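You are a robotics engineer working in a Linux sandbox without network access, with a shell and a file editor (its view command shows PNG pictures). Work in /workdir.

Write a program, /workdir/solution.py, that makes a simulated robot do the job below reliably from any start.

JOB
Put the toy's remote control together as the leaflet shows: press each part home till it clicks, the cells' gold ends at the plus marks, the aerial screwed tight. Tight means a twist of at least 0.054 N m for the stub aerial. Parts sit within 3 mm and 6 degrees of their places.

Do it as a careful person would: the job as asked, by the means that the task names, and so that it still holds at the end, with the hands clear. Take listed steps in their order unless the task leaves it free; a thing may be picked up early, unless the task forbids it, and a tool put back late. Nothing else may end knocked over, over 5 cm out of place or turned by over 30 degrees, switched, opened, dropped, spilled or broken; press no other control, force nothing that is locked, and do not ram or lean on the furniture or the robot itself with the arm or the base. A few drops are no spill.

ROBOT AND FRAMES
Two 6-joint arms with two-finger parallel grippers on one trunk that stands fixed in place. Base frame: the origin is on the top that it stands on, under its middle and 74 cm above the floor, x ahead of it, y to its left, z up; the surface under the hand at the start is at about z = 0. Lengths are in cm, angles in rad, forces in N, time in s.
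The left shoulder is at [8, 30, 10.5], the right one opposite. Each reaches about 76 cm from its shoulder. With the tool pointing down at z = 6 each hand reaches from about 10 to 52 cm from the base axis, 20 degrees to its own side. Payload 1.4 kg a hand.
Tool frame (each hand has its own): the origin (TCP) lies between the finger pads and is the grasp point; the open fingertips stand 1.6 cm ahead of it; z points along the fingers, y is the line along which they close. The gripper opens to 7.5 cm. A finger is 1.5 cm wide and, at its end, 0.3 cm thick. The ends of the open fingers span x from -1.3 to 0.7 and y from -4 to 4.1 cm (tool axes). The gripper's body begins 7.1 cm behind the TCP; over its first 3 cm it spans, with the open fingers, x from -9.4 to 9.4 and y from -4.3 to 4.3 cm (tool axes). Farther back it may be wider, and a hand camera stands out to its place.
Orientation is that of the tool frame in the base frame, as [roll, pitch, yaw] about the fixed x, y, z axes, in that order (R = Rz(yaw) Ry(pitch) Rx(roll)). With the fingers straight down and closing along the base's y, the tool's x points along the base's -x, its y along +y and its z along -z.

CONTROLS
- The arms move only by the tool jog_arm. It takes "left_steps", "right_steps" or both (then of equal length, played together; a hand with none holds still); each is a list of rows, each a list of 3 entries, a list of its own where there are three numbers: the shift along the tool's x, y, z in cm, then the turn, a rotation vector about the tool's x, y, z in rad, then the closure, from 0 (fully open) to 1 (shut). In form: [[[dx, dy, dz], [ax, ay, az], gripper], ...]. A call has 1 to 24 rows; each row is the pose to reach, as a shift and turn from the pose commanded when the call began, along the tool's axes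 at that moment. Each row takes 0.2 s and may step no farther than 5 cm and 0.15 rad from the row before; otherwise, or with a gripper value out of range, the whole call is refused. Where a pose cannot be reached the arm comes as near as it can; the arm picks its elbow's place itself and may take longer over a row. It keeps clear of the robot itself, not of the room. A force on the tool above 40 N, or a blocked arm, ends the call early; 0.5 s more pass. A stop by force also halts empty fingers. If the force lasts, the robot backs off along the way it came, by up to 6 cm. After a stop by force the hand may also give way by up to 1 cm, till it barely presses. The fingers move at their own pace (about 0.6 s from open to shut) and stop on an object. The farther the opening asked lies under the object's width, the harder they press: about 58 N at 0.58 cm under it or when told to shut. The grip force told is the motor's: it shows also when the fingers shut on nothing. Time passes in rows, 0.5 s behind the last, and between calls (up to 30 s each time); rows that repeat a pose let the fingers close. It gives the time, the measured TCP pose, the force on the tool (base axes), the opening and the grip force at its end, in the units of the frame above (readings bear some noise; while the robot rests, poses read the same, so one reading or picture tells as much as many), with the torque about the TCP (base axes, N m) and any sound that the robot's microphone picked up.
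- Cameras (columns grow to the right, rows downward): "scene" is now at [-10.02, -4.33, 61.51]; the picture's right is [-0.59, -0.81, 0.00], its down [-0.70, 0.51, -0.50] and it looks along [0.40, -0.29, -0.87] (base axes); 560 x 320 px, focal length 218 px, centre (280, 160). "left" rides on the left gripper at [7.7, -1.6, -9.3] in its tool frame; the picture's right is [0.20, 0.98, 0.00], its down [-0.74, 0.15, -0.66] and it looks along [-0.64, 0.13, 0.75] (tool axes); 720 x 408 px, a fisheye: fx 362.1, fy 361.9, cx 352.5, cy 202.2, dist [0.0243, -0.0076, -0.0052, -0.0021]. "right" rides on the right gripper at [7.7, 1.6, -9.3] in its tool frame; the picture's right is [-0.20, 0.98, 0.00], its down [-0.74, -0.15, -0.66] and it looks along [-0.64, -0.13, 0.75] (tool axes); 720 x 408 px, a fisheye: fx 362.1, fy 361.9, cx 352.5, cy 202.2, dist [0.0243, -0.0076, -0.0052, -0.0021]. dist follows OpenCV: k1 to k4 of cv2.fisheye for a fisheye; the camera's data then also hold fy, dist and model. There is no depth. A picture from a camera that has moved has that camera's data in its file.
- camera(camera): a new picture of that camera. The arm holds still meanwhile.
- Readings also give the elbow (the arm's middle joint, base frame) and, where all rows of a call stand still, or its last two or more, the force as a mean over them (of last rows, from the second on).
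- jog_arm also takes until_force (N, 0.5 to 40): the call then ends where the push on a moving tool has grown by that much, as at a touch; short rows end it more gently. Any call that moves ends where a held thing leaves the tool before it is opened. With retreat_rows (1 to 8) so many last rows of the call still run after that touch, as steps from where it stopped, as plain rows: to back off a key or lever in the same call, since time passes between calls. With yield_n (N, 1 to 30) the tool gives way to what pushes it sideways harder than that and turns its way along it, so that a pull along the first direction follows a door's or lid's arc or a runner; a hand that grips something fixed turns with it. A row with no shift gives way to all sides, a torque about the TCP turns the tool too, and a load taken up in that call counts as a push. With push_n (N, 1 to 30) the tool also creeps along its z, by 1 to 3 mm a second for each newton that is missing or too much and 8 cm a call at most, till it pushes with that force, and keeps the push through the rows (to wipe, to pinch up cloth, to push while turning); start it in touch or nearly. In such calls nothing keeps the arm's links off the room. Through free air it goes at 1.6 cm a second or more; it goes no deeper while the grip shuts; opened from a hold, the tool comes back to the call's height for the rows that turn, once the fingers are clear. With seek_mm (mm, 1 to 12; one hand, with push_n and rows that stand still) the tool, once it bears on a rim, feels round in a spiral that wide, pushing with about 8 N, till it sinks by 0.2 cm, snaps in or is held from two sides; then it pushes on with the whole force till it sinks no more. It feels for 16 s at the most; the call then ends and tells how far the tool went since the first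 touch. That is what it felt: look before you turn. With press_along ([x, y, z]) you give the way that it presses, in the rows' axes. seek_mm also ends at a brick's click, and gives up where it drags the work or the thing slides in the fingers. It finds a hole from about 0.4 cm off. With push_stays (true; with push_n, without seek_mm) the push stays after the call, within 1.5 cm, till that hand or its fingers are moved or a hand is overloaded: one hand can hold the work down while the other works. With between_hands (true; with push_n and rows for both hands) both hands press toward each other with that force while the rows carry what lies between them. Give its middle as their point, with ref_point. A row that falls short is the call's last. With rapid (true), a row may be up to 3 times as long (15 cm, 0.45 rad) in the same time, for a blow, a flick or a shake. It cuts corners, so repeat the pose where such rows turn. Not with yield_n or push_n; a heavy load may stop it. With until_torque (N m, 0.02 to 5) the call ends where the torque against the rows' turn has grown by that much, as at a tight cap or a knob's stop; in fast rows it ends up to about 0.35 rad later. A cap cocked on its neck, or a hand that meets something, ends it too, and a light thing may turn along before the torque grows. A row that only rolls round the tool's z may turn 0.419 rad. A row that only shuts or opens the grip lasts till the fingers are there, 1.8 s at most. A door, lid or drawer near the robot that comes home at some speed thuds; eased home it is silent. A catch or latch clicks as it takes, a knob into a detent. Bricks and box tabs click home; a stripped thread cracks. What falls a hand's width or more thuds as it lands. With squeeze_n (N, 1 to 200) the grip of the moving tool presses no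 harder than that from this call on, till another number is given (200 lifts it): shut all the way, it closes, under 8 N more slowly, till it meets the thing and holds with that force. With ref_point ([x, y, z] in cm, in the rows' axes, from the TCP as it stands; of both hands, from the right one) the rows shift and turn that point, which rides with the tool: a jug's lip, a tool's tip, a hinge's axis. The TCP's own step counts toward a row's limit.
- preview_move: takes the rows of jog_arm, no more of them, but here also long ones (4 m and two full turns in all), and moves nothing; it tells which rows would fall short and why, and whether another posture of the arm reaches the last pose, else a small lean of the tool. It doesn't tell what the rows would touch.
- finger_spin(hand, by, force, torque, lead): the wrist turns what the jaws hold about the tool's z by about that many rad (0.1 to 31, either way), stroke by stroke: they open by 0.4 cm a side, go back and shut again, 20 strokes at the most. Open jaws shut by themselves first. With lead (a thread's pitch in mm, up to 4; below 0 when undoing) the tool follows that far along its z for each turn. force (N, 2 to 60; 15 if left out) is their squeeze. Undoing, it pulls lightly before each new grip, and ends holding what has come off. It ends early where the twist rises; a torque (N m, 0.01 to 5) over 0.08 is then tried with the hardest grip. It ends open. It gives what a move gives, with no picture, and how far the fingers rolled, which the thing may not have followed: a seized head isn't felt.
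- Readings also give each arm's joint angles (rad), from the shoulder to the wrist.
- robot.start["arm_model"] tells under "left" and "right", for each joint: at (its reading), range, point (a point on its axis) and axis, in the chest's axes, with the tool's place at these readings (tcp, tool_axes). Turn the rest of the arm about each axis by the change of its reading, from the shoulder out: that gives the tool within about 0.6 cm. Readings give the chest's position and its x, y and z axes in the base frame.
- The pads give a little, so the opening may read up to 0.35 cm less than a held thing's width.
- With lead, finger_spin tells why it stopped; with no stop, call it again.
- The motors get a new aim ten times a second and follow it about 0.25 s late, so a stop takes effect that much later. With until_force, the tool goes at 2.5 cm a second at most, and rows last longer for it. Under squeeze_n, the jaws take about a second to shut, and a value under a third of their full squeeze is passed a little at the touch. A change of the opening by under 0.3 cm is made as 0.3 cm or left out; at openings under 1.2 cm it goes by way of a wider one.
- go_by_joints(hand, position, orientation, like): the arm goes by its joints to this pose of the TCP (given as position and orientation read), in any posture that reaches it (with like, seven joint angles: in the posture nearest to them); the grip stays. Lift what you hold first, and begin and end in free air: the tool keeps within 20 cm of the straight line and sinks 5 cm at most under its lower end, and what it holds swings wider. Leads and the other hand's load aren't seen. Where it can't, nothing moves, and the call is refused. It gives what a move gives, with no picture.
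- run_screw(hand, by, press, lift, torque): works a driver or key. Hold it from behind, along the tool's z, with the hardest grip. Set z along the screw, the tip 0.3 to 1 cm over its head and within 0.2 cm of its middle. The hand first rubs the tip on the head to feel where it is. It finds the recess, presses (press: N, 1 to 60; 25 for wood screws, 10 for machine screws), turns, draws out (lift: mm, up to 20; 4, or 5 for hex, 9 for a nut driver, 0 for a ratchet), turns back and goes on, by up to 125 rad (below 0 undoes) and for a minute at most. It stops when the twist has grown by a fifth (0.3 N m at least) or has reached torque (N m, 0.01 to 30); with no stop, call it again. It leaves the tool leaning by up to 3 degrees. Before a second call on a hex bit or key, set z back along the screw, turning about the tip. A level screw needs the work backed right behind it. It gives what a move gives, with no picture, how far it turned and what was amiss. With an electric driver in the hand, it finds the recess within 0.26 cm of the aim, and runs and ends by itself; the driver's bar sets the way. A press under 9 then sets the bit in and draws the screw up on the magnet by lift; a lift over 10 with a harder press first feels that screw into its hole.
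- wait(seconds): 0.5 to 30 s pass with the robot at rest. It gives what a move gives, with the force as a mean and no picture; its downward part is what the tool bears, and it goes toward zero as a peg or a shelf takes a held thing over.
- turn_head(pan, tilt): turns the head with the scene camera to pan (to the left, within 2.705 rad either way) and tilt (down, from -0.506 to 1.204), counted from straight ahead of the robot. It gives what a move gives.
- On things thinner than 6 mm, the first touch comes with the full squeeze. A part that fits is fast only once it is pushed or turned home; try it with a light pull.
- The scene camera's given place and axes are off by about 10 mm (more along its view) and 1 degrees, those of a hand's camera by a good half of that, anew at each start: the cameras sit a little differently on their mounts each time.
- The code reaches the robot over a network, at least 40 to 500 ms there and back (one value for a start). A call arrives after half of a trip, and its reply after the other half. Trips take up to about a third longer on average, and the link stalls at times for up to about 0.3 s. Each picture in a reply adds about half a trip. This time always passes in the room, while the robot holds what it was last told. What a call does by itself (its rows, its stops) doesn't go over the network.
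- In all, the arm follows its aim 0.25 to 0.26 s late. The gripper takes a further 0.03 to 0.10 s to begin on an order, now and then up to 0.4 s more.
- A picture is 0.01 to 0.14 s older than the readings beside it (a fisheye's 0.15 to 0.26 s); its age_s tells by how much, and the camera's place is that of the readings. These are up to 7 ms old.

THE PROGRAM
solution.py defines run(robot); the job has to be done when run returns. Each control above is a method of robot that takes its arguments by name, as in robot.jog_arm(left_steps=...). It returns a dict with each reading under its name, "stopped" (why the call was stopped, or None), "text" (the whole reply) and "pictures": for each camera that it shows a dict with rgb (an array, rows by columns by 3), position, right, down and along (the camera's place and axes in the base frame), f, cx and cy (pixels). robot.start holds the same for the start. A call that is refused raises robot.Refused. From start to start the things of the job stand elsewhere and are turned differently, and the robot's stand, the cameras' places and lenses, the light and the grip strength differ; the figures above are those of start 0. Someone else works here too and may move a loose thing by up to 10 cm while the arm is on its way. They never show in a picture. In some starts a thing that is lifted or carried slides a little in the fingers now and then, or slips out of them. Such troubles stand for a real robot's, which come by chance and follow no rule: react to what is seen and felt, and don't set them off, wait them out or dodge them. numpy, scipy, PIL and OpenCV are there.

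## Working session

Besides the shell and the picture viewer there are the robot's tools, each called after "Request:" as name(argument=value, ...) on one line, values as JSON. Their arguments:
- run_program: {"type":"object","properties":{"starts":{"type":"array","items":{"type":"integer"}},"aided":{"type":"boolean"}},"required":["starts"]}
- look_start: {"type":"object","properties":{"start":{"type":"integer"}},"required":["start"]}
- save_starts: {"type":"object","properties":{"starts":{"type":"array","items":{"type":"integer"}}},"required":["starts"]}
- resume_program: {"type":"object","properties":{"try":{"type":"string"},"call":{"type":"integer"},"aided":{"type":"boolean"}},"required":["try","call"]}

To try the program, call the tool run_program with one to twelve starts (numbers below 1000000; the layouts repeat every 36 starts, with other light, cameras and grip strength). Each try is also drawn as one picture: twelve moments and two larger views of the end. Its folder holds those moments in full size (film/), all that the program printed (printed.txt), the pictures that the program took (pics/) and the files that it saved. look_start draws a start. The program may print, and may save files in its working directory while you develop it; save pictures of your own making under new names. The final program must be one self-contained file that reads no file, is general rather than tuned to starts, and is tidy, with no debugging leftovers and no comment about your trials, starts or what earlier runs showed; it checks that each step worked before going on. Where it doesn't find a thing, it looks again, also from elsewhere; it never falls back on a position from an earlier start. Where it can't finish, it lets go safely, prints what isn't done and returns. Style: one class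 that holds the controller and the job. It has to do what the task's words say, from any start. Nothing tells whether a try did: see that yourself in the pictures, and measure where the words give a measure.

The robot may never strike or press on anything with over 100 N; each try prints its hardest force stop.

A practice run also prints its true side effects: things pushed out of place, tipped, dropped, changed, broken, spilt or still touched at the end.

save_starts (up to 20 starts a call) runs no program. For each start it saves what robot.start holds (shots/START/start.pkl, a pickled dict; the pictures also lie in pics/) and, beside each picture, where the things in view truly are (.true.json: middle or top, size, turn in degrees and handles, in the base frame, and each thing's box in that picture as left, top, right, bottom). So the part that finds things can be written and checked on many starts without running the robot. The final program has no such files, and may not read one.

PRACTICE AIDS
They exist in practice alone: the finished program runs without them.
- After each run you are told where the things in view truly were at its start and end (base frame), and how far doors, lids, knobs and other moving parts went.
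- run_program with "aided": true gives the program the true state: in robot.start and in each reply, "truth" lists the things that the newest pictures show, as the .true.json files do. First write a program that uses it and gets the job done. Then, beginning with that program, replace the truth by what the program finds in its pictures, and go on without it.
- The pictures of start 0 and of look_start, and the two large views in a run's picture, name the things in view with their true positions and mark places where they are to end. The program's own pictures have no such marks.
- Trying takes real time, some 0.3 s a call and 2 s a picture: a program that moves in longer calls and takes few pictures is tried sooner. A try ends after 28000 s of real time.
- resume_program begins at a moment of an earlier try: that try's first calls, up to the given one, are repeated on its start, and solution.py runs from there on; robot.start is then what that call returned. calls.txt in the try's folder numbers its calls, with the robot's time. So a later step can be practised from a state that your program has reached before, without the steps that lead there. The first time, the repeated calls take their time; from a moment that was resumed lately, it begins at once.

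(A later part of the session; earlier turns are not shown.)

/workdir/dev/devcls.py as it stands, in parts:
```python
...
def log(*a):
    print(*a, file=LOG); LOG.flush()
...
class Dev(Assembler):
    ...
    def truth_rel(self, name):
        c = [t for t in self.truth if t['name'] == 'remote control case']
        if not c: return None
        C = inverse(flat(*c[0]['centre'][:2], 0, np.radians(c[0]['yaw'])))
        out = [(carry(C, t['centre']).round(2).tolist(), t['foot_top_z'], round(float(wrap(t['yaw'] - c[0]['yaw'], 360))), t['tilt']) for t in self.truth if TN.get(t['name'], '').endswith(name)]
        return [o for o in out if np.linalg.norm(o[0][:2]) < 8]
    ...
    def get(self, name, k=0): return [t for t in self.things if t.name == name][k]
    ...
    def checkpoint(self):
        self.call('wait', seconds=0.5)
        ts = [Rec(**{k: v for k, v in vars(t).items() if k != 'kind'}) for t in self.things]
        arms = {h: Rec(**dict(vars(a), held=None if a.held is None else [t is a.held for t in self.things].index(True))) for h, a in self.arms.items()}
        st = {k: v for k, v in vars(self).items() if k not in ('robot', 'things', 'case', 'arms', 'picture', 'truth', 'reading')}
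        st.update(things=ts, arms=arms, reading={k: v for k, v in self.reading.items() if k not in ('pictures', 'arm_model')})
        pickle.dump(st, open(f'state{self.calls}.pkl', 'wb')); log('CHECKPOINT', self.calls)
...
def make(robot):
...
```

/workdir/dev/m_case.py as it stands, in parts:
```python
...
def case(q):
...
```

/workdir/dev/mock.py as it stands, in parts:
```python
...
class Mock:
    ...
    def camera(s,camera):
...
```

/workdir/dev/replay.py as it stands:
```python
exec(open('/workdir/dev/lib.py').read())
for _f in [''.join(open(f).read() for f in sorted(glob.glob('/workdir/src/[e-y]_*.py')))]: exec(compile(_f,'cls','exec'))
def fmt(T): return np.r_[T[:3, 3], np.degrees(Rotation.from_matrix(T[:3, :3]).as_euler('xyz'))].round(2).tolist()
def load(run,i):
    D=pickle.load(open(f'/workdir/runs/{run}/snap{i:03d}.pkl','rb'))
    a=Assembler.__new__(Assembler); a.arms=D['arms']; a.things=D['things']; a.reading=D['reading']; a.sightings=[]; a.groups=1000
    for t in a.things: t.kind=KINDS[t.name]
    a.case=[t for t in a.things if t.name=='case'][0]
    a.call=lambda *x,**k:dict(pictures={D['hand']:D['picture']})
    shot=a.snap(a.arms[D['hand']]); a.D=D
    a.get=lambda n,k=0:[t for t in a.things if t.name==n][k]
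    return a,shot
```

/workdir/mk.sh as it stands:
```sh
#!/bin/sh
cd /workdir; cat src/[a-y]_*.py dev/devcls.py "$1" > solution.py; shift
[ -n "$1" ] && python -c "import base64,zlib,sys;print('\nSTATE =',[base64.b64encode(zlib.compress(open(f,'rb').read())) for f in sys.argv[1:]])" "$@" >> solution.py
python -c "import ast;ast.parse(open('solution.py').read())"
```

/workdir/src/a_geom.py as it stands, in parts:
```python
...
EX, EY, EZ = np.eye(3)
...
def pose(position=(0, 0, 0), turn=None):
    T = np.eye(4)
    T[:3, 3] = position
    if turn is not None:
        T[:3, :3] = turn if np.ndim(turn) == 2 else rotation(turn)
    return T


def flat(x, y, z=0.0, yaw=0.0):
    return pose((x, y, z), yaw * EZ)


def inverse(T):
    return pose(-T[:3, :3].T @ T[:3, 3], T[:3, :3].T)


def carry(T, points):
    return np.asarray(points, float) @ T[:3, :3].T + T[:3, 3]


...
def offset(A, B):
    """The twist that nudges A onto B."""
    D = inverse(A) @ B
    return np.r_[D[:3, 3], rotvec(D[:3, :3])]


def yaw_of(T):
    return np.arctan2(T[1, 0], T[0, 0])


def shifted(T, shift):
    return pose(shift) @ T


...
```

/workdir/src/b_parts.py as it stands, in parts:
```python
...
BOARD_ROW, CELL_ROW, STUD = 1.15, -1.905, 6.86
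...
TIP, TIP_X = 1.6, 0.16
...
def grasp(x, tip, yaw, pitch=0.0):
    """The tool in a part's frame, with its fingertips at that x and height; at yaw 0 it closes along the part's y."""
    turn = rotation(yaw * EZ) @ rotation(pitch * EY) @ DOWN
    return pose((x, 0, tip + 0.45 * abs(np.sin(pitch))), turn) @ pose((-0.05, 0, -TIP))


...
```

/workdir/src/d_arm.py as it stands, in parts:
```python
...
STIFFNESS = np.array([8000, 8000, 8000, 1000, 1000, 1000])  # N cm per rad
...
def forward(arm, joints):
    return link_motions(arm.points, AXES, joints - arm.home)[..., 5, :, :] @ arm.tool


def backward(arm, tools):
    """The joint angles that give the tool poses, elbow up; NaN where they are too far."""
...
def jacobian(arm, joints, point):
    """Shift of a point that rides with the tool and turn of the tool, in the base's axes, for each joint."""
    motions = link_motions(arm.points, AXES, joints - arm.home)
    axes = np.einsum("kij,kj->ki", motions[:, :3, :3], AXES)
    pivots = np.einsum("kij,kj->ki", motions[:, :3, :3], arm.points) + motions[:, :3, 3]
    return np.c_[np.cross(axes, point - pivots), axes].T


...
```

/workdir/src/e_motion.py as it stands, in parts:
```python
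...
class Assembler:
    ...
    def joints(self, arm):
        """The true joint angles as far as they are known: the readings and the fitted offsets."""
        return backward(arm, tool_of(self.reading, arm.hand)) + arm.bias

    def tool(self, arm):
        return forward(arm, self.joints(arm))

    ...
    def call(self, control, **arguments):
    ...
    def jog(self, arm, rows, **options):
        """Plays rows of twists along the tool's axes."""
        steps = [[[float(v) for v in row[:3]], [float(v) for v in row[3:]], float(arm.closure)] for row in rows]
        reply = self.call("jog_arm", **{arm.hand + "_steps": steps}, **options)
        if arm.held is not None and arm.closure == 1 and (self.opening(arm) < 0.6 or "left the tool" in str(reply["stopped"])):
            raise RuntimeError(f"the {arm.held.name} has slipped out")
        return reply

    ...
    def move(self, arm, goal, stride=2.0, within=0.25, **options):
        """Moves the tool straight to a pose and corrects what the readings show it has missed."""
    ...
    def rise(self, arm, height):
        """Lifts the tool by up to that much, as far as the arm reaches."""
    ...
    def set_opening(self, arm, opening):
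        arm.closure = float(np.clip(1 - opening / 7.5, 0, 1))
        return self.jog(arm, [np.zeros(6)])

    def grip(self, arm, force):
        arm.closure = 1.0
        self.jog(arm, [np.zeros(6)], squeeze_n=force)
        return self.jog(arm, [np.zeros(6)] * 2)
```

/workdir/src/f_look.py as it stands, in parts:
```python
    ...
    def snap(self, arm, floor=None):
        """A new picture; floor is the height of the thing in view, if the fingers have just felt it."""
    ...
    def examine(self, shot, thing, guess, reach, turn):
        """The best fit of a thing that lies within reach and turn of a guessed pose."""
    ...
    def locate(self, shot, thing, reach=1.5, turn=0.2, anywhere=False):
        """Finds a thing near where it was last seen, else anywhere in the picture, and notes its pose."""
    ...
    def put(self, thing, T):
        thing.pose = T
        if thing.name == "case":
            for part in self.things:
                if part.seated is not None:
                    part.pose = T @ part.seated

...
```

```bash
cd /workdir && cat runs/028_start61/log.txt | grep -v "grip\| loc" | cut -c1-170
```

```text
   start c 439 j6 0.454 T [0.07, -0.05, 0.01] F [1.0, -0.5, 2.9] o 1.29 55.1 [39.34, 6.45, 5.13]
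   first c 440 j6 -0.084 T [0.03, -0.09, 0.0] F [-1.3, 0.0, 1.4] o 1.29 55.1 [39.17, 6.53, 5.08]
   back c 442 j6 1.004 T [-0.03, -0.01, 0.0] F [0.3, -0.8, 0.7] o 2.0 0.0 [39.3, 6.49, 4.53]
   turned c 445 j6 -0.091 T [0.02, 0.0, -0.01] F [-0.1, 0.4, -0.4] o 1.33 15.7 [39.45, 6.54, 4.62]
truth [([6.77, 1.4, 6.7], [3.1, 10.4], -178, 1)] [([32.6, 7.6, 1.8], -15.0)]
   back c 448 j6 1.0 T [0.02, 0.02, 0.04] F [1.4, -0.5, -0.7] o 1.92 0.1 [39.31, 6.38, 4.56]
   turned c 451 j6 -0.086 T [0.06, 0.05, 0.05] F [0.5, -0.8, -0.5] o 1.33 16.1 [39.51, 6.4, 4.63]
truth [([6.75, 1.25, 6.8], [3.1, 10.4], 117, 1)] [([32.9, 7.8, 1.8], -18.0)]
   back c 454 j6 1.004 T [0.04, 0.03, -0.01] F [2.0, -2.4, 0.5] o 1.92 0.0 [39.26, 6.36, 4.47]
   turned c 457 j6 -0.089 T [0.0, 0.0, 0.03] F [-0.4, 0.1, -0.4] o 1.33 16.1 [39.43, 6.48, 4.63]
truth [([6.72, 1.21, 6.8], [3.2, 10.4], 73, 1)] [([34.0, 10.4, 1.9], -42.0)]
   back c 460 j6 1.002 T [0.0, -0.01, -0.01] F [0.4, -1.1, -0.7] o 1.92 0.2 [39.37, 6.42, 4.55]
   turned c 463 j6 -0.086 T [0.04, 0.01, 0.04] F [1.4, -0.9, -0.2] o 1.33 16.5 [39.49, 6.4, 4.65]
truth [([6.72, 1.2, 6.7], [3.1, 10.3], 10, 1)] [([34.2, 10.7, 1.8], -45.0)]
CHECKPOINT 465
   back c 467 j6 1.004 T [0.0, 0.05, 0.01] F [1.2, -0.7, 0.3] o 1.92 0.1 [39.29, 6.36, 4.6]
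   turned c 470 j6 -0.087 T [-0.01, 0.0, -0.02] F [-0.6, 0.3, -0.1] o 1.33 16.5 [39.4, 6.5, 4.68]
truth [([6.75, 1.23, 6.7], [3.1, 10.3], -56, 1)] [([34.3, 10.9, 1.8], -47.0)]
   back c 473 j6 1.002 T [-0.02, -0.03, -0.01] F [0.9, -0.9, -0.1] o 1.92 0.2 [39.32, 6.46, 4.51]
   turned c 476 j6 -0.084 T [0.03, 0.02, 0.01] F [-0.7, 1.0, -0.6] o 1.33 16.2 [39.38, 6.44, 4.66]
truth [([6.75, 1.23, 6.7], [3.1, 10.3], -124, 1)] [([34.2, 11.0, 1.8], -47.0)]
   back c 479 j6 1.0 T [-0.02, 0.05, 0.03] F [1.9, -0.6, 0.0] o 1.92 0.0 [39.33, 6.37, 4.45]
   turned c 482 j6 -0.082 T [0.01, -0.03, 0.02] F [-0.6, 0.1, -0.6] o 1.33 15.9 [39.51, 6.28, 4.65]
truth [([6.69, 1.27, 6.8], [3.1, 10.4], 173, 1)] [([34.6, 11.0, 1.9], -51.0)]
   back c 485 j6 1.002 T [-0.02, 0.02, -0.04] F [0.9, -0.1, 0.7] o 1.92 0.0 [39.41, 6.23, 4.57]
   turned c 488 j6 -0.089 T [0.03, 0.01, 0.03] F [-0.9, -0.5, -0.4] o 1.33 16.1 [39.58, 6.35, 4.71]
truth [([6.79, 1.25, 6.7], [3.1, 10.3], 111, 1)] [([34.5, 11.0, 1.8], -49.0)]
CHECKPOINT 490
   back c 492 j6 1.004 T [0.0, 0.04, -0.01] F [0.4, -0.4, -0.4] o 1.92 0.0 [39.41, 6.31, 4.59]
   turned c 495 j6 -0.084 T [-0.05, -0.03, 0.0] F [0.0, 0.7, -0.1] o 1.33 16.5 [39.53, 6.31, 4.69]
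truth [([6.7, 1.3, 6.7], [3.1, 10.3], 44, 1)] [([34.6, 11.0, 1.8], -50.0)]
   back c 498 j6 1.005 T [0.0, 0.03, 0.01] F [2.3, -0.9, 0.1] o 1.92 0.1 [39.38, 6.37, 4.58]
   turned c 501 j6 -0.089 T [0.06, 0.0, 0.03] F [0.5, -0.6, -0.7] o 1.33 15.9 [39.47, 6.46, 4.65]
truth [([6.78, 1.23, 6.6], [3.0, 10.2], -23, 1)] [([34.6, 11.2, 1.8], -50.0)]
   back c 504 j6 1.002 T [0.0, 0.0, -0.03] F [0.2, -0.1, 0.1] o 1.92 0.0 [39.37, 6.39, 4.56]
   turned c 507 j6 -0.089 T [0.02, -0.04, 0.03] F [-0.7, -0.6, -0.6] o 1.33 16.2 [39.39, 6.48, 4.68]
truth [([6.69, 1.27, 6.6], [3.0, 10.2], -90, 1)] [([34.6, 11.2, 1.8], -51.0)]
   back c 510 j6 1.0 T [0.02, -0.03, -0.02] F [1.3, -0.8, -0.2] o 1.92 0.2 [39.31, 6.47, 4.56]
   turned c 513 j6 -0.089 T [0.04, 0.03, 0.01] F [0.2, -0.7, -0.6] o 1.33 16.5 [39.52, 6.46, 4.61]
truth [([6.69, 1.27, 6.5], [2.9, 10.2], -157, 1)] [([34.6, 11.3, 1.8], -51.0)]
CHECKPOINT 515
   back c 517 j6 1.0 T [0.01, 0.04, 0.01] F [1.4, -0.6, 0.4] o 1.92 0.0 [39.28, 6.48, 4.46]
   turned c 520 j6 -0.089 T [0.07, -0.01, 0.05] F [1.8, -1.3, 0.6] o 1.33 16.5 [39.54, 6.43, 4.62]
truth [([6.69, 1.25, 6.6], [3.0, 10.2], 136, 1)] [([34.8, 11.3, 1.8], -52.0)]
   back c 523 j6 1.0 T [-0.02, 0.0, -0.01] F [0.7, -0.6, 0.4] o 1.96 0.1 [39.43, 6.36, 4.54]
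   turned c 526 j6 -0.091 T [0.03, 0.01, 0.03] F [1.8, -0.2, 0.4] o 1.33 16.4 [39.49, 6.49, 4.64]
truth [([6.76, 1.19, 6.5], [2.9, 10.1], 69, 1)] [([34.8, 11.4, 1.8], -52.0)]
   back c 529 j6 1.002 T [-0.02, 0.0, 0.0] F [1.0, -0.5, 0.6] o 1.96 0.2 [39.33, 6.37, 4.56]
   turned c 532 j6 -0.087 T [0.02, -0.01, 0.02] F [0.1, -0.4, 0.1] o 1.33 16.3 [39.37, 6.54, 4.65]
truth [([6.76, 1.19, 6.5], [2.8, 10.1], 2, 0)] [([34.7, 11.4, 1.8], -52.0)]
   back c 535 j6 1.005 T [-0.01, 0.0, 0.0] F [-0.1, -0.1, 0.1] o 1.96 0.0 [39.3, 6.4, 4.55]
   turned c 538 j6 -0.089 T [0.01, 0.0, 0.02] F [1.9, -1.4, 0.5] o 1.33 16.4 [39.49, 6.44, 4.67]
truth [([6.68, 1.22, 6.5], [2.9, 10.1], -65, 1)] [([34.8, 11.4, 1.8], -53.0)]
CHECKPOINT 540
   back c 542 j6 1.002 T [-0.02, -0.01, 0.0] F [0.1, 0.1, 0.3] o 1.92 0.1 [39.34, 6.47, 4.56]
   turned c 545 j6 -0.089 T [-0.06, -0.06, 0.0] F [-0.6, 0.6, 0.8] o 1.33 16.2 [39.43, 6.51, 4.65]
truth [([6.76, 1.16, 6.5], [2.8, 10.1], -132, 1)] [([34.8, 11.5, 1.8], -53.0)]
   back c 548 j6 1.005 T [0.02, -0.01, 0.01] F [1.3, -0.4, 1.6] o 1.92 0.2 [39.31, 6.4, 4.44]
   turned c 551 j6 -0.086 T [0.05, -0.01, 0.02] F [-1.8, 1.7, -0.4] o 1.33 16.5 [39.47, 6.39, 4.55]
truth [([6.74, 1.26, 6.5], [2.9, 10.1], 163, 1)] [([35.0, 11.5, 1.8], -55.0)]
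   back c 554 j6 1.002 T [-0.01, -0.01, 0.0] F [0.7, -1.4, 0.0] o 1.92 0.0 [39.37, 6.34, 4.55]
   turned c 557 j6 -0.086 T [0.04, -0.02, 0.01] F [-0.1, 0.9, -0.6] o 1.33 16.5 [39.4, 6.44, 4.68]
truth [([6.69, 1.18, 6.5], [2.9, 10.1], 96, 1)] [([35.0, 11.5, 1.8], -55.0)]
   back c 560 j6 1.005 T [-0.01, 0.01, -0.03] F [-0.4, -1.1, 1.1] o 1.92 0.0 [39.3, 6.3, 4.55]
   turned c 563 j6 -0.086 T [0.02, -0.03, -0.03] F [0.1, -0.1, -1.3] o 1.33 16.3 [39.43, 6.51, 4.67]
truth [([6.77, 1.12, 6.5], [2.9, 10.1], 28, 1)] [([35.0, 11.7, 1.8], -55.0)]
CHECKPOINT 565
   back c 567 j6 1.002 T [0.01, -0.03, 0.02] F [0.4, -0.7, 0.1] o 1.96 0.1 [39.3, 6.41, 4.51]
   turned c 570 j6 -0.093 T [-0.01, -0.02, 0.01] F [-0.8, 1.5, -1.3] o 1.33 16.2 [39.38, 6.5, 4.7]
truth [([6.75, 1.24, 6.5], [2.8, 10.1], -38, 1)] [([35.0, 11.7, 1.8], -56.0)]
   back c 573 j6 1.007 T [0.0, 0.02, 0.04] F [1.0, -0.9, 0.0] o 1.96 0.0 [39.33, 6.34, 4.56]
   turned c 576 j6 -0.082 T [0.06, 0.01, 0.06] F [-1.5, -0.2, -1.1] o 1.33 15.9 [39.26, 6.26, 4.68]
truth [([6.75, 1.3, 6.5], [2.9, 10.1], -81, 1)] [([35.0, 11.7, 1.8], -60.0)]
```

```bash
cd /workdir && export OMP_NUM_THREADS=1 && cat > /tmp/t.py <<'E'
exec(open('/workdir/dev/replay.py').read())
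for run,i in (('027_start61',111),('027_start61',112),('027_start61',113),('028_start61',113),('028_start61',114),('028_start61',134)):
    a,shot=load(run,i); arm=shot.arm
    print(run,i,a.reading['left_joint angles'],(a.joints(arm)-arm.bias).round(3),a.reading['left_orientation'],np.degrees(arm.bias).round(1))
    c=[t for t in a.D['truth'] if 'case' in t['name']][0]
    a.case.pose=flat(*a.case.pose[:2,3],0,yaw_of(a.case.pose))
    r=a.examine(shot,a.case,flat(c['centre'][0]+.15,c['centre'][1]+.1,0,np.radians(c['yaw'])),1.5,.2); print('   ',round(r.quality,2),fmt(shot.camera@r.pose),c['centre'],c['yaw'])
E
python /tmp/t.py; cat runs/028_start61/calls.txt | sed -n 440,452p
```

```text
027_start61 111 [0.56, 0.709, 0.0, 1.129, 1.293, 1.55, 0.456] [-0.56   0.708  1.13   1.294  1.591 -0.456] [-3.119, 0.0, 3.037] [ 1.  -0.1  0.6  0.5 -0.8 -1.9]
    0.81 [32.4, 6.62, 0.06, -0.11, 0.73, -3.05] [32.5, 6.2, 1.7] -4.0
027_start61 112 [0.559, 0.7, 0.0, 1.169, 1.25, 1.552, 0.454] [-0.56   0.699  1.172  1.25   1.591 -0.455] [-3.114, 0.01, 3.037] [ 0.9 -0.1  0.6  0.5 -0.8 -2. ]
    0.87 [32.42, 6.49, 0.02, -0.18, 0.52, -3.42] [32.5, 6.2, 1.7] -4.0
027_start61 113 [0.641, 0.702, 0.0, 1.168, 1.251, 1.552, -0.365] [-0.641  0.702  1.169  1.253  1.591  0.365] [-3.129, 0.024, 2.135] [ 0.9 -0.1  0.6  0.5 -0.8 -2. ]
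    0.73 [32.16, 6.97, -0.04, -0.03, -0.16, -1.58] [32.2, 6.6, 1.7] -2.0
028_start61 113 [0.614, 0.721, 0.0, 1.152, 1.241, 1.553, -0.091] [-0.614  0.719  1.155  1.241  1.589  0.089] [-3.126, 0.028, 2.438] [ 0.9 -0.1  0.6  0.5 -0.8 -2. ]
    0.73 [32.43, 8.01, 0.22, -0.55, -0.33, -13.86] [32.6, 7.6, 1.8] -15.0
028_start61 114 [0.614, 0.724, 0.0, 1.147, 1.241, 1.552, -0.086] [-0.615  0.722  1.15   1.24   1.589  0.084] [-3.126, 0.031, 2.442] [ 0.9 -0.1  0.5  0.5 -0.9 -2. ]
    0.7 [32.79, 8.08, 0.19, -0.45, -0.57, -17.23] [32.9, 7.8, 1.8] -18.0
028_start61 134 [0.618, 0.721, 0.0, 1.15, 1.244, 1.543, -0.082] [-0.618  0.72   1.151  1.244  1.599  0.081] [-3.116, 0.028, 2.443] [ 0.9 -0.1  0.5  0.6 -0.9 -2. ]
    0.77 [34.81, 12.21, 0.15, -0.58, -0.28, -58.62] [35.0, 11.7, 1.8] -60.0
440 663.7 s jog_arm
441 664.8 s jog_arm
442 666.4 s jog_arm
443 667.9 s jog_arm
444 668.9 s jog_arm
445 670.6 s jog_arm
446 670.7 s camera
447 672.4 s jog_arm
448 674.1 s jog_arm
449 675.6 s jog_arm
450 676.7 s jog_arm
451 678.3 s jog_arm
452 678.5 s camera
```

```bash
cd /workdir && cat > dev/x8.py <<'E'


def turn(d, arm, angle, force, pace=0.13, **options):
    start = d.tool(arm); axis = start @ pose((0.05, 0, TIP))
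    n = int(np.ceil(abs(angle) / pace))
    angles = np.r_[0, 0, 0, np.arange(1, n + 1) / n * angle, angle, angle]
    loads = np.r_[0, force / 2, np.full(n + 3, force)]
    about = pose(axis[:3, 3])
    joints = backward(arm, np.array([about @ flat(0, 0, 0, -a) @ inverse(about) @ start for a in angles]))
    joints = np.array([j - f * jacobian(arm, j, axis[:3, 3])[2] / STIFFNESS for j, f in zip(joints, loads)])
    poses = forward(arm, joints - arm.bias)
    return d.jog(arm, [offset(poses[0], row) for row in poses[1:]], **options)

def unload(d, arm, force):
    j = d.joints(arm); give = -jacobian(arm, j, carry(d.tool(arm), (0.05, 0, TIP)))[2] / STIFFNESS
    poses = forward(arm, j - arm.bias + np.outer([force, force / 2, 0], give))
    d.jog(arm, [offset(poses[0], row) for row in poses[1:]])

def st(d, arm, tag):
    r = d.reading; h = arm.hand; log('  ', tag, 'c', d.calls, 'yaw', r[h + '_orientation'][2], 'T', r[h + '_torque'], 'F', r[h + '_ft_force'], 'o', r[h + '_opening'], r[h + '_gripper_force'], fmt(inverse(d.case.pose) @ d.tool(arm) @ pose((0.05, 0, TIP))))
def look(d, arm):
    shot = d.snap(arm); d.locate(shot, d.case); log('truth', d.truth_rel('aerial'), [(t['centre'], t['yaw']) for t in d.truth if 'case' in t['name']])
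E
cp dev/x8.py dev/x8lib.py; cat >> dev/x8.py <<'E'

def run(robot):
    d, fresh = make(robot)
    try:
        arm = d.arms['left']; th = arm.held
        arm.held = None; th.pose = None; th.seated = flat(STUD, BOARD_ROW, 2.85)
        st(d, arm, 'start'); turn(d, arm, 1.0, 3); st(d, arm, 'first'); unload(d, arm, 6.5); look(d, arm)
        for k in range(11):
            d.set_opening(arm, 2.0); st(d, arm, 'open')
            goal = lambda: d.case.pose @ flat(STUD, BOARD_ROW, 0, 0) @ grasp(0, 3.45, 1.0)
            d.move(arm, shifted(d.tool(arm), 1.2 * EZ), within=1); d.move(arm, shifted(goal(), 1.2 * EZ), within=0.15); look(d, arm)
            d.move(arm, goal(), within=0.15); st(d, arm, 'back')
            d.grip(arm, 55)
            if k >= 9: d.checkpoint()
            turn(d, arm, 2.0, 6); st(d, arm, 'turned'); unload(d, arm, 6); look(d, arm)
        d.checkpoint()
    except Exception: log(traceback.format_exc())
E
./mk.sh dev/x8.py runs/027_start61/state439.pkl && python - <<'E'
exec(open('/workdir/dev/lib.py').read())
print(grasp(0,3.45,0).round(2))
E
```

```text
[[-1.    0.    0.    0.05]
 [ 0.    1.    0.    0.  ]
 [ 0.    0.   -1.    5.05]
 [ 0.    0.    0.    1.  ]]
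```

Request:
resume_program(try="027_start61", call=439, aided=true)

```text
start 61: the program ran to its end; ended at 876 s after 138 calls; force stops 0; side effects: rc aerial is still touched; picture: runs/029_start61/film.png
truly, at the start (base frame, cm): remote control case middle [32.3, 6.2, 1.7], turned -4.0 degrees; horn button middle [37.1, -27.5, 0.9], turned -15.0 degrees; battery cell middle [16.2, 31.4, 0.7], turned -97.0 degrees; battery cell middle [23.2, 28.0, 0.7], turned -129.0 degrees; circuit board middle [39.9, 28.1, 2.0], turned -86.0 degrees; lever switch middle [26.0, -36.6, 1.0], turned 26.0 degrees; lever switch middle [45.4, -3.3, 1.0], turned -114.0 degrees; radio module middle [16.6, -20.1, 0.5], turned 58.0 degrees; face cover middle [17.8, -0.4, 0.7], turned -85.0 degrees; lever knob middle [28.5, -1.9, 0.6], turned -68.0 degrees; lever knob middle [37.9, -17.6, 0.6], turned 11.0 degrees; stub aerial middle [34.2, 21.0, 4.2], turned -86.0 degrees; battery cover middle [39.4, -9.2, 0.6], turned -175.0 degrees; parts rest middle [36.8, 26.9, 0.8], turned -86.0 degrees; remote control leaflet middle [60.9, -6.9, 13.3], turned -89.0 degrees
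truly, at the end (base frame, cm): remote control case middle [32.9, 7.4, 1.8], turned -12.0 degrees; horn button middle [33.2, 8.6, 2.4], turned 61.0 degrees; battery cell middle [23.2, 28.0, 0.7], turned -129.0 degrees; lever switch middle [37.2, 7.7, 2.8], turned -102.0 degrees; lever switch middle [29.2, 9.4, 2.9], turned -101.0 degrees; face cover middle [33.2, 8.6, 2.0], turned -12.0 degrees; lever knob middle [37.2, 7.7, 3.9], turned 10.0 degrees; lever knob middle [29.2, 9.4, 4.0], turned 143.0 degrees; stub aerial middle [39.9, 7.2, 6.3], turned 37.0 degrees; battery cover middle [39.4, -9.2, 0.6], turned -175.0 degrees; parts rest middle [36.8, 26.9, 0.8], turned -86.0 degrees; remote control leaflet middle [60.9, -6.9, 13.3], turned -89.0 degrees
```

```bash
cd /workdir && cat runs/029_start61/log.txt | grep -v "grip\| loc" | cut -c1-190
```

```text
   start c 439 yaw 3.037 T [0.07, -0.05, 0.01] F [1.0, -0.5, 2.9] o 1.29 55.1 [6.86, 1.21, 3.43, -179.81, 0.53, -179.66]
   first c 440 yaw 2.045 T [0.08, -0.08, 0.0] F [0.2, -1.2, 4.9] o 1.29 55.1 [6.87, 1.17, 3.39, 179.81, 0.27, 123.5]
truth [([6.82, 1.2, 6.6], [3.0, 10.2], -143, 0)] [([32.5, 6.3, 1.8], -5.0)]
   open c 443 yaw 2.041 T [-0.01, -0.02, -0.01] F [-0.3, 0.0, -0.5] o 2.0 0.1 [6.83, 1.09, 3.52, -179.8, 0.01, 123.81]
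truth [([6.82, 1.2, 6.6], [3.0, 10.2], -143, 0)] [([32.5, 6.3, 1.7], -5.0)]
   back c 449 yaw -2.257 T [-0.01, -0.06, 0.01] F [-1.1, 0.3, -0.7] o 2.0 0.0 [6.9, 1.23, 3.55, 179.81, 0.21, -122.62]
   turned c 452 yaw 2.035 T [0.09, -0.1, 0.05] F [0.3, -0.1, 6.9] o 1.29 55.2 [6.85, 1.11, 3.49, -178.88, -1.79, 123.25]
truth [([6.91, 1.23, 6.5], [2.9, 10.2], 104, 1)] [([32.5, 6.4, 1.8], -6.0)]
   open c 455 yaw 2.032 T [-0.03, 0.01, -0.01] F [1.3, -0.5, 0.2] o 2.0 0.1 [6.83, 1.12, 3.42, -178.86, -0.66, 124.65]
truth [([6.81, 1.22, 6.5], [2.9, 10.1], 104, 0)] [([32.5, 6.4, 1.7], -6.0)]
   back c 459 yaw -2.279 T [0.0, -0.03, -0.05] F [2.1, -1.1, 0.6] o 2.0 0.0 [6.84, 1.22, 3.47, 179.71, 0.12, -122.61]
   turned c 462 yaw 2.021 T [0.1, -0.07, -0.01] F [0.9, -0.7, 5.5] o 1.29 55.1 [6.86, 1.22, 3.34, -178.51, -1.33, 123.72]
truth [([6.81, 1.14, 6.5], [2.9, 10.2], -9, 1)] [([32.6, 6.7, 1.9], -7.0)]
   open c 465 yaw 2.016 T [0.0, 0.04, 0.03] F [0.6, -0.8, -0.7] o 2.0 0.1 [6.85, 1.06, 3.38, -179.35, -0.2, 124.78]
truth [([6.81, 1.14, 6.5], [2.9, 10.1], -9, 0)] [([32.5, 6.7, 1.7], -7.0)]
   back c 472 yaw -2.302 T [0.02, 0.0, -0.05] F [1.5, -0.7, -0.2] o 2.0 0.1 [6.81, 1.17, 3.36, -180.0, 0.14, -122.6]
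   turned c 475 yaw 1.99 T [0.03, -0.08, 0.0] F [0.5, -1.2, 3.6] o 1.26 54.8 [6.81, 1.14, 3.34, -179.3, -1.33, 123.28]
truth [([6.79, 1.26, 6.5], [2.9, 10.1], -123, 1)] [([32.5, 6.7, 1.8], -8.0)]
   open c 478 yaw 1.986 T [-0.02, -0.04, 0.0] F [-0.5, 0.0, -0.5] o 1.96 0.2 [6.78, 1.15, 3.43, -179.43, -0.53, 123.71]
truth [([6.79, 1.26, 6.5], [2.9, 10.1], -123, 0)] [([32.5, 6.7, 1.7], -8.0)]
   back c 482 yaw -2.312 T [0.02, 0.02, 0.01] F [1.0, -0.8, -0.2] o 1.96 0.1 [6.82, 1.21, 3.43, 179.74, 0.01, -122.75]
   turned c 485 yaw 1.986 T [0.13, -0.09, 0.03] F [1.1, -0.7, 4.8] o 1.26 55.6 [6.78, 1.16, 3.35, -179.26, -0.89, 123.47]
truth [([6.81, 1.16, 6.5], [2.9, 10.1], 123, 0)] [([32.5, 6.8, 1.7], -8.0)]
   open c 488 yaw 1.984 T [-0.01, -0.02, 0.01] F [0.7, -0.7, 0.2] o 1.96 0.1 [6.81, 1.08, 3.43, -179.59, -0.12, 123.86]
truth [([6.81, 1.16, 6.5], [2.9, 10.1], 123, 0)] [([32.5, 6.8, 1.7], -8.0)]
   back c 494 yaw -2.316 T [-0.02, 0.0, 0.02] F [0.8, 0.4, -1.1] o 1.96 0.1 [6.88, 1.22, 3.58, -179.93, 0.26, -122.57]
   turned c 497 yaw 1.981 T [0.12, -0.06, 0.06] F [2.1, -1.6, 7.5] o 1.26 54.9 [6.88, 1.25, 3.59, -178.54, -0.63, 123.6]
truth [([6.88, 1.29, 6.5], [2.8, 10.1], 11, 1)] [([32.5, 6.9, 1.8], -9.0)]
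   open c 500 yaw 1.978 T [0.01, 0.02, 0.01] F [-0.8, 0.0, 0.5] o 1.96 0.1 [6.87, 1.13, 3.62, -179.07, -0.21, 124.12]
truth [([6.8, 1.18, 6.4], [2.8, 10.0], 11, 0)] [([32.5, 6.9, 1.7], -9.0)]
   back c 506 yaw -2.323 T [0.02, 0.02, 0.0] F [0.4, -1.2, 0.1] o 1.96 0.1 [6.86, 1.24, 3.4, -179.75, -0.08, -122.46]
   turned c 509 yaw 1.97 T [0.09, -0.1, 0.04] F [1.0, -0.9, 5.9] o 1.29 55.0 [6.86, 1.07, 3.36, -178.58, -1.16, 123.46]
truth [([6.89, 1.24, 6.4], [2.8, 10.1], -101, 1)] [([32.5, 7.2, 1.8], -11.0)]
   open c 512 yaw 1.969 T [-0.02, 0.01, 0.02] F [1.5, -1.0, -0.1] o 2.0 0.0 [6.84, 1.03, 3.28, -179.2, -0.65, 125.44]
truth [([6.79, 1.22, 6.4], [2.8, 10.0], -101, 0)] [([32.5, 7.2, 1.7], -11.0)]
   back c 517 yaw -2.36 T [-0.02, 0.02, 0.0] F [0.3, -0.8, -0.4] o 2.0 0.1 [6.82, 1.25, 3.44, -179.76, 0.02, -122.7]
   turned c 520 yaw 1.943 T [0.09, -0.08, 0.06] F [0.2, -0.5, 5.6] o 1.29 55.0 [6.75, 1.2, 3.39, -178.86, -0.71, 123.81]
truth [([6.89, 1.24, 6.4], [2.8, 10.0], 145, 1)] [([32.5, 7.3, 1.8], -11.0)]
   open c 523 yaw 1.935 T [-0.02, -0.01, 0.01] F [-0.1, 0.2, -1.3] o 2.0 0.0 [6.92, 1.13, 3.39, -179.34, -0.31, 124.06]
truth [([6.79, 1.22, 6.4], [2.8, 10.0], 145, 0)] [([32.5, 7.3, 1.7], -11.0)]
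   back c 529 yaw -2.367 T [0.0, 0.0, 0.01] F [0.9, 0.3, 0.5] o 2.0 0.0 [6.86, 1.15, 3.53, -179.83, 0.0, -122.51]
   turned c 532 yaw 1.923 T [-0.02, -0.04, 0.03] F [-0.3, 0.5, 6.5] o 1.29 54.8 [6.67, 1.13, 3.46, -179.0, -0.67, 123.26]
truth [([6.91, 1.14, 6.4], [2.8, 10.0], 31, 0)] [([32.5, 7.4, 1.7], -11.0)]
   open c 535 yaw 1.922 T [0.0, -0.03, -0.02] F [-0.9, 0.3, -0.7] o 2.0 0.1 [6.86, 1.12, 3.48, -179.15, -0.29, 123.53]
truth [([6.81, 1.12, 6.4], [2.8, 10.0], 31, 0)] [([32.5, 7.4, 1.7], -11.0)]
   back c 542 yaw -2.372 T [-0.03, -0.02, -0.03] F [-1.9, 1.3, -0.9] o 2.0 0.2 [6.78, 1.14, 3.48, 179.94, 0.06, -122.57]
   turned c 545 yaw 1.922 T [0.09, -0.08, 0.01] F [0.2, -0.3, 6.5] o 1.26 55.0 [6.62, 1.28, 3.43, -179.37, -1.34, 123.42]
truth [([6.81, 1.12, 6.3], [2.7, 9.9], -83, 0)] [([32.6, 7.4, 1.8], -11.0)]
   open c 548 yaw 1.92 T [0.02, 0.03, 0.01] F [-0.3, 0.4, 0.5] o 1.96 0.1 [6.74, 1.23, 3.44, -179.08, -0.69, 123.54]
truth [([6.81, 1.12, 6.3], [2.7, 9.9], -83, 0)] [([32.6, 7.4, 1.7], -11.0)]
   back c 555 yaw -2.375 T [0.02, 0.01, 0.03] F [0.9, 0.1, -0.1] o 1.96 0.0 [6.93, 1.21, 3.43, -179.96, 0.26, -122.49]
CHECKPOINT 558
   turned c 559 yaw 1.915 T [0.13, -0.04, -0.02] F [-0.3, -0.7, 5.0] o 1.26 55.5 [6.58, 1.29, 3.36, -179.08, -0.92, 123.29]
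truth [([6.77, 1.34, 6.3], [2.7, 9.9], 163, 1)] [([32.8, 7.3, 1.8], -12.0)]
   open c 562 yaw 1.906 T [0.01, 0.04, 0.0] F [-0.3, 1.1, -0.3] o 1.96 0.1 [6.84, 1.23, 3.46, -179.25, -0.36, 123.07]
truth [([6.79, 1.24, 6.3], [2.7, 9.9], 163, 0)] [([32.8, 7.3, 1.7], -12.0)]
   back c 570 yaw -2.386 T [-0.02, -0.03, 0.0] F [-1.9, 1.8, 0.5] o 1.96 0.0 [6.89, 1.06, 3.38, -179.65, 0.1, -123.07]
CHECKPOINT 573
   turned c 574 yaw 1.911 T [0.06, -0.11, 0.0] F [-1.4, 1.0, 5.6] o 1.26 55.1 [6.57, 1.07, 3.3, -178.44, -1.0, 123.08]
truth [([6.89, 1.26, 6.3], [2.7, 9.9], 49, 1)] [([32.9, 7.4, 1.8], -12.0)]
CHECKPOINT 577
```

```bash
cd /workdir && cp dev/x8lib.py dev/x9.py; cat >> dev/x9.py <<'E'

def load(d, arm, f0, f1):
    j = d.joints(arm); give = -jacobian(arm, j, carry(d.tool(arm), (0.05, 0, TIP)))[2] / STIFFNESS
    poses = forward(arm, j - arm.bias + np.outer(np.linspace(f0, f1, 5), give))
    d.jog(arm, [offset(poses[0], row) for row in poses[1:]])
def run(robot):
    d, fresh = make(robot)
    try:
        arm = d.arms['left']
        def back():
            d.set_opening(arm, 2.0)
            goal = lambda: d.case.pose @ flat(STUD, BOARD_ROW, 0, 0) @ grasp(0, 3.4, 0.6)
            d.move(arm, shifted(d.tool(arm), 1.2 * EZ), within=1); d.move(arm, shifted(goal(), 1.2 * EZ), within=0.15); look(d, arm)
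            d.move(arm, goal(), within=0.15); d.grip(arm, 55)
        back(); turn(d, arm, 1.4, 6); st(d, arm, 'turned'); unload(d, arm, 6); look(d, arm)
        back(); d.checkpoint(); load(d, arm, 0, 20)
        for k in range(26):
            d.jog(arm, [np.r_[0, 0, 0, 0, 0, 0.07]] * 2)
            ts = [d.call('wait', seconds=2)['left_torque'][2] for _ in range(3)]
            st(d, arm, f'step {k} {ts}'); d.snap(arm); log('        truth', d.truth_rel('aerial'), [(t['centre'], t['yaw']) for t in d.truth if 'case' in t['name']])
    except Exception: log(traceback.format_exc())
E
./mk.sh dev/x9.py runs/029_start61/state577.pkl
```

```text
(no output)
```

Request:
resume_program(try="029_start61", call=577, aided=true)

```text
start 61: the program ran to its end; ended at 1149 s after 153 calls; force stops 0; side effects: rc aerial is still touched; picture: runs/030_start61/film.png
truly, at the start (base frame, cm): remote control case middle [32.3, 6.2, 1.7], turned -4.0 degrees; horn button middle [37.1, -27.5, 0.9], turned -15.0 degrees; battery cell middle [16.2, 31.4, 0.7], turned -97.0 degrees; battery cell middle [23.2, 28.0, 0.7], turned -129.0 degrees; circuit board middle [39.9, 28.1, 2.0], turned -86.0 degrees; lever switch middle [26.0, -36.6, 1.0], turned 26.0 degrees; lever switch middle [45.4, -3.3, 1.0], turned -114.0 degrees; radio module middle [16.6, -20.1, 0.5], turned 58.0 degrees; face cover middle [17.8, -0.4, 0.7], turned -85.0 degrees; lever knob middle [28.5, -1.9, 0.6], turned -68.0 degrees; lever knob middle [37.9, -17.6, 0.6], turned 11.0 degrees; stub aerial middle [34.2, 21.0, 4.2], turned -86.0 degrees; battery cover middle [39.4, -9.2, 0.6], turned -175.0 degrees; parts rest middle [36.8, 26.9, 0.8], turned -86.0 degrees; remote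 control leaflet middle [60.9, -6.9, 13.3], turned -89.0 degrees
truly, at the end (base frame, cm): remote control case middle [33.0, 8.9, 1.7], turned -17.0 degrees; horn button middle [33.4, 10.1, 2.2], turned 56.0 degrees; battery cell middle [23.2, 28.0, 0.7], turned -129.0 degrees; lever switch middle [37.2, 8.8, 2.7], turned -107.0 degrees; lever switch middle [29.4, 11.3, 2.7], turned -106.0 degrees; face cover middle [33.3, 10.1, 1.9], turned -17.0 degrees; lever knob middle [37.2, 8.8, 3.9], turned 5.0 degrees; lever knob middle [29.4, 11.3, 3.9], turned 138.0 degrees; stub aerial middle [39.8, 8.1, 6.2], turned -104.0 degrees; battery cover middle [39.4, -9.2, 0.6], turned -175.0 degrees; parts rest middle [36.8, 26.9, 0.8], turned -86.0 degrees; remote control leaflet middle [60.9, -6.9, 13.3], turned -89.0 degrees
```

```bash
cd /workdir && cat runs/030_start61/log.txt | grep -v "grip\| loc" | cut -c1-190
```

```text
truth [([6.79, 1.24, 6.3], [2.7, 9.9], 49, 0)] [([32.9, 7.4, 1.7], -12.0)]
   turned c 585 yaw 2.114 T [0.06, -0.05, 0.03] F [0.1, -0.4, 5.0] o 1.29 54.9 [6.59, 1.23, 3.35, -179.55, -1.21, 135.07]
truth [([6.89, 1.26, 6.3], [2.7, 9.9], -30, 1)] [([32.9, 7.5, 1.8], -12.0)]
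truth [([6.79, 1.24, 6.3], [2.7, 9.9], -30, 0)] [([32.9, 7.5, 1.7], -12.0)]
CHECKPOINT 599
   step 0 [0.05, 0.02, 0.02] c 604 yaw -2.845 T [0.05, 0.05, 0.02] F [-1.2, 0.2, 19.4] o 1.26 54.7 [6.89, 1.26, 3.15, 179.57, 0.15, -149.03]
        truth [([6.79, 1.24, 6.3], [2.7, 9.9], -34, 0)] [([32.9, 7.5, 1.7], -12.0)]
   step 1 [0.01, 0.0, 0.04] c 609 yaw -2.918 T [-0.02, 0.03, 0.04] F [0.8, -0.7, 19.8] o 1.26 55.2 [6.86, 1.22, 3.12, 179.5, -0.01, -153.21]
        truth [([6.79, 1.24, 6.3], [2.7, 9.9], -38, 0)] [([32.9, 7.5, 1.7], -12.0)]
   step 2 [0.01, 0.02, 0.05] c 614 yaw -2.981 T [-0.01, 0.07, 0.05] F [-0.7, -0.3, 19.1] o 1.26 55.0 [6.8, 1.15, 3.12, 179.52, 0.02, -156.82]
        truth [([6.79, 1.24, 6.3], [2.7, 9.9], -42, 0)] [([32.9, 7.5, 1.7], -12.0)]
   step 3 [0.04, 0.05, 0.04] c 619 yaw -3.056 T [-0.04, 0.02, 0.04] F [0.1, -0.1, 19.8] o 1.26 54.7 [6.78, 1.15, 3.12, 179.67, 0.13, -161.12]
        truth [([6.79, 1.24, 6.3], [2.6, 9.9], -46, 0)] [([32.9, 7.5, 1.7], -12.0)]
   step 4 [0.06, -0.01, 0.0] c 624 yaw -3.127 T [0.01, 0.03, 0.0] F [0.5, 0.2, 20.4] o 1.26 54.9 [6.75, 1.18, 3.12, 179.57, -0.07, -165.19]
        truth [([6.79, 1.24, 6.2], [2.6, 9.9], -50, 0)] [([32.9, 7.5, 1.7], -12.0)]
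   step 5 [0.04, 0.04, 0.06] c 629 yaw 3.092 T [-0.01, 0.02, 0.06] F [-1.3, -0.2, 20.0] o 1.26 54.9 [6.7, 1.15, 3.13, 179.57, 0.08, -168.87]
        truth [([6.81, 1.14, 6.2], [2.6, 9.9], -54, 0)] [([32.9, 7.6, 1.7], -12.0)]
   step 6 [0.02, 0.0, 0.08] c 634 yaw 3.019 T [-0.07, 0.03, 0.08] F [-0.1, 0.9, 19.6] o 1.26 55.1 [6.67, 1.19, 3.13, 179.37, -0.17, -173.05]
        truth [([6.81, 1.14, 6.2], [2.6, 9.8], -58, 0)] [([32.9, 7.6, 1.7], -12.0)]
   step 7 [0.06, 0.06, 0.07] c 639 yaw 2.955 T [-0.03, 0.04, 0.07] F [1.6, -1.0, 19.9] o 1.26 54.7 [6.7, 1.25, 3.13, 179.57, 0.08, -176.72]
        truth [([6.81, 1.14, 6.2], [2.6, 9.8], -62, 0)] [([32.9, 7.6, 1.7], -12.0)]
   step 8 [0.03, 0.04, 0.05] c 644 yaw 2.88 T [-0.07, 0.03, 0.05] F [-0.3, -0.8, 20.1] o 1.26 54.8 [6.64, 1.24, 3.12, 179.17, -0.02, 178.98]
        truth [([6.79, 1.24, 6.2], [2.6, 9.8], -66, 0)] [([32.8, 7.6, 1.7], -12.0)]
   step 9 [0.05, 0.06, 0.05] c 649 yaw 2.815 T [-0.09, 0.06, 0.05] F [-0.2, 0.0, 20.2] o 1.26 54.8 [6.62, 1.29, 3.13, 179.12, -0.14, 175.25]
        truth [([6.79, 1.24, 6.2], [2.6, 9.8], -70, 0)] [([32.8, 7.6, 1.7], -12.0)]
   step 10 [0.05, 0.07, 0.07] c 654 yaw 2.742 T [-0.09, 0.03, 0.07] F [0.1, -0.4, 19.3] o 1.26 55.1 [6.6, 1.34, 3.14, 179.0, -0.03, 171.07]
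        truth [([6.81, 1.14, 6.2], [2.6, 9.8], -74, 0)] [([32.8, 7.7, 1.7], -12.0)]
   step 11 [0.08, 0.12, 0.07] c 659 yaw 2.674 T [-0.1, 0.06, 0.07] F [0.7, -1.4, 20.4] o 1.26 55.2 [6.55, 1.36, 3.12, 178.81, 0.04, 167.17]
        truth [([6.81, 1.14, 6.2], [2.6, 9.8], -78, 0)] [([32.8, 7.7, 1.7], -12.0)]
   step 12 [0.09, 0.11, 0.09] c 664 yaw 2.606 T [-0.06, 0.03, 0.09] F [-0.1, -1.0, 20.0] o 1.26 54.9 [6.54, 1.44, 3.12, 178.79, -0.07, 163.28]
        truth [([6.81, 1.14, 6.2], [2.6, 9.8], -82, 0)] [([32.8, 7.8, 1.7], -12.0)]
   step 13 [0.07, 0.1, 0.08] c 669 yaw 2.536 T [-0.12, 0.07, 0.08] F [-0.9, -1.2, 20.7] o 1.26 55.4 [6.51, 1.48, 3.11, 178.71, -0.23, 159.27]
        truth [([6.79, 1.26, 6.2], [2.6, 9.8], -85, 0)] [([32.8, 7.8, 1.7], -13.0)]
   step 14 [0.12, 0.1, 0.11] c 674 yaw 2.472 T [-0.11, 0.1, 0.11] F [-1.0, -0.2, 20.0] o 1.26 55.1 [6.48, 1.51, 3.11, 178.44, -0.41, 155.61]
        truth [([6.79, 1.26, 6.2], [2.6, 9.8], -87, 0)] [([32.8, 7.9, 1.7], -13.0)]
   step 15 [0.13, 0.16, 0.12] c 679 yaw 2.394 T [-0.16, 0.08, 0.12] F [-0.2, -0.9, 19.3] o 1.29 55.6 [6.45, 1.6, 3.11, 178.11, -0.48, 151.14]
        truth [([6.82, 1.18, 6.2], [2.6, 9.8], -86, 0)] [([32.8, 8.1, 1.7], -14.0)]
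   step 16 [0.11, 0.11, 0.1] c 684 yaw 2.328 T [-0.14, 0.08, 0.1] F [-0.4, -1.2, 20.0] o 1.29 55.2 [6.43, 1.65, 3.09, 177.95, -0.48, 147.36]
        truth [([6.82, 1.18, 6.2], [2.6, 9.8], -87, 0)] [([32.8, 8.2, 1.7], -14.0)]
   step 17 [0.13, 0.12, 0.11] c 689 yaw 2.257 T [-0.17, 0.08, 0.11] F [0.1, -1.9, 19.5] o 1.29 54.7 [6.42, 1.71, 3.06, 177.83, -0.78, 143.29]
        truth [([6.82, 1.21, 6.2], [2.6, 9.8], -86, 0)] [([32.8, 8.3, 1.7], -15.0)]
   step 18 [0.12, 0.12, 0.12] c 694 yaw 2.185 T [-0.17, 0.15, 0.12] F [-1.0, -2.2, 19.9] o 1.29 55.2 [6.41, 1.75, 3.04, 177.77, -1.01, 139.17]
        truth [([6.82, 1.21, 6.2], [2.6, 9.8], -87, 0)] [([32.8, 8.3, 1.7], -15.0)]
   step 19 [0.11, 0.06, 0.12] c 699 yaw 2.108 T [-0.23, 0.2, 0.12] F [0.3, -1.7, 20.0] o 1.29 54.6 [6.39, 1.82, 3.01, 177.55, -1.4, 134.76]
        truth [([6.82, 1.21, 6.2], [2.6, 9.8], -87, 0)] [([32.8, 8.4, 1.7], -15.0)]
   step 20 [0.08, 0.08, 0.06] c 704 yaw 2.033 T [-0.18, 0.19, 0.06] F [0.8, -2.1, 20.3] o 1.26 54.5 [6.36, 1.92, 2.97, 177.82, -1.53, 130.47]
        truth [([6.82, 1.21, 6.2], [2.6, 9.8], -87, 0)] [([32.8, 8.4, 1.7], -15.0)]
   step 21 [0.12, 0.11, 0.11] c 709 yaw 1.972 T [-0.16, 0.19, 0.11] F [-1.3, -0.7, 18.6] o 1.26 55.4 [6.35, 1.97, 2.95, 177.78, -2.08, 126.97]
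        truth [([6.82, 1.21, 6.2], [2.6, 9.8], -87, 0)] [([32.8, 8.5, 1.7], -15.0)]
   step 22 [0.16, 0.16, 0.15] c 714 yaw 1.903 T [-0.17, 0.18, 0.15] F [-0.9, -1.6, 19.0] o 1.26 55.1 [6.34, 2.03, 2.93, 177.97, -2.3, 123.01]
        truth [([6.75, 1.08, 6.2], [2.6, 9.8], -87, 0)] [([32.9, 8.6, 1.7], -15.0)]
   step 23 [0.15, 0.17, 0.16] c 719 yaw 1.838 T [-0.12, 0.26, 0.16] F [-0.1, -2.4, 18.9] o 1.26 55.1 [6.35, 2.1, 2.89, 177.98, -2.49, 119.29]
        truth [([6.83, 1.23, 6.2], [2.6, 9.8], -87, 0)] [([32.9, 8.7, 1.7], -16.0)]
   step 24 [0.18, 0.18, 0.17] c 724 yaw 1.77 T [-0.19, 0.23, 0.17] F [0.2, -2.6, 19.4] o 1.29 54.8 [6.38, 2.2, 2.9, 178.18, -2.69, 115.39]
        truth [([6.86, 1.16, 6.2], [2.6, 9.8], -87, 0)] [([32.9, 8.9, 1.7], -17.0)]
   step 25 [0.13, 0.2, 0.18] c 729 yaw 1.698 T [-0.1, 0.28, 0.18] F [-0.5, -2.5, 18.3] o 1.29 55.1 [6.38, 2.26, 2.88, 178.09, -3.43, 111.25]
        truth [([6.74, 1.22, 6.2], [2.6, 9.8], -87, 0)] [([33.0, 8.9, 1.7], -17.0)]
```

```bash
cd /workdir && cp dev/x8lib.py dev/x9.py; cat >> dev/x9.py <<'E'

def run(robot):
    d, fresh = make(robot)
    try:
        arm = d.arms['left']
        def back():
            d.set_opening(arm, 2.0)
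            goal = lambda: d.case.pose @ flat(STUD, BOARD_ROW, 0, 0) @ grasp(0, 3.3, 0.8)
            d.move(arm, shifted(d.tool(arm), 1.2 * EZ), within=1); d.move(arm, shifted(goal(), 1.2 * EZ), within=0.15); look(d, arm)
            d.move(arm, goal(), within=0.15); d.grip(arm, 55)
        def meas(tag):
            ts = [d.call('wait', seconds=0.5)['left_torque'][2] for _ in range(8)]
            st(d, arm, f'{tag} {np.mean(ts):.3f} sd {np.std(ts):.3f}'); look(d, arm)
        meas('rest')
        turn(d, arm, 2.0, 10, until_torque=0.07); meas('A'); unload(d, arm, 10); meas('unl'); back(); meas('regrip')
        turn(d, arm, 1.5, 10, until_torque=0.07); meas('B'); unload(d, arm, 10); back()
        turn(d, arm, 0.8, 10); meas('C'); unload(d, arm, 10); back()
        turn(d, arm, 0.8, 6); meas('D'); unload(d, arm, 6); back()
        turn(d, arm, 0.5, 3); meas('E'); unload(d, arm, 3); back()
        d.set_opening(arm, 2.0); d.rise(arm, 9); th = d.get('aerial'); th.holder = None; th.seated = flat(STUD, BOARD_ROW, 2.62); d.put(d.case, d.case.pose); look(d, arm); d.checkpoint()
    except Exception: log(traceback.format_exc())
E
./mk.sh dev/x9.py runs/030_start61/state599.pkl
```

```text
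(no output)
```

Request:
resume_program(try="030_start61", call=599, aided=true)

```text
start 61: the program ran to its end; ended at 1064 s after 132 calls; force stops 0; side effects: none; picture: runs/031_start61/film.png
truly, at the start (base frame, cm): remote control case middle [32.3, 6.2, 1.7], turned -4.0 degrees; horn button middle [37.1, -27.5, 0.9], turned -15.0 degrees; battery cell middle [16.2, 31.4, 0.7], turned -97.0 degrees; battery cell middle [23.2, 28.0, 0.7], turned -129.0 degrees; circuit board middle [39.9, 28.1, 2.0], turned -86.0 degrees; lever switch middle [26.0, -36.6, 1.0], turned 26.0 degrees; lever switch middle [45.4, -3.3, 1.0], turned -114.0 degrees; radio module middle [16.6, -20.1, 0.5], turned 58.0 degrees; face cover middle [17.8, -0.4, 0.7], turned -85.0 degrees; lever knob middle [28.5, -1.9, 0.6], turned -68.0 degrees; lever knob middle [37.9, -17.6, 0.6], turned 11.0 degrees; stub aerial middle [34.2, 21.0, 4.2], turned -86.0 degrees; battery cover middle [39.4, -9.2, 0.6], turned -175.0 degrees; parts rest middle [36.8, 26.9, 0.8], turned -86.0 degrees; remote control leaflet middle [60.9, -6.9, 13.3], turned -89.0 degrees
truly, at the end (base frame, cm): remote control case middle [34.1, 13.2, 2.1], turned -67.0 degrees; horn button middle [35.2, 13.7, 2.6], turned 6.0 degrees; battery cell middle [16.2, 31.4, 0.7], turned -97.0 degrees; battery cell middle [23.2, 28.0, 0.7], turned -129.0 degrees; lever switch middle [36.8, 9.9, 2.9], turned -156.0 degrees; lever switch middle [33.6, 17.4, 3.3], turned -156.0 degrees; face cover middle [35.2, 13.7, 2.3], turned -67.0 degrees; lever knob middle [36.8, 9.8, 4.0], turned -45.0 degrees; lever knob middle [33.6, 17.4, 4.4], turned 88.0 degrees; stub aerial middle [38.0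, 7.3, 6.3], turned -154.0 degrees; battery cover middle [39.4, -9.2, 0.6], turned -175.0 degrees; parts rest middle [37.0, 27.0, 0.8], turned -86.0 degrees; remote control leaflet middle [60.9, -6.9, 13.3], turned -89.0 degrees
```

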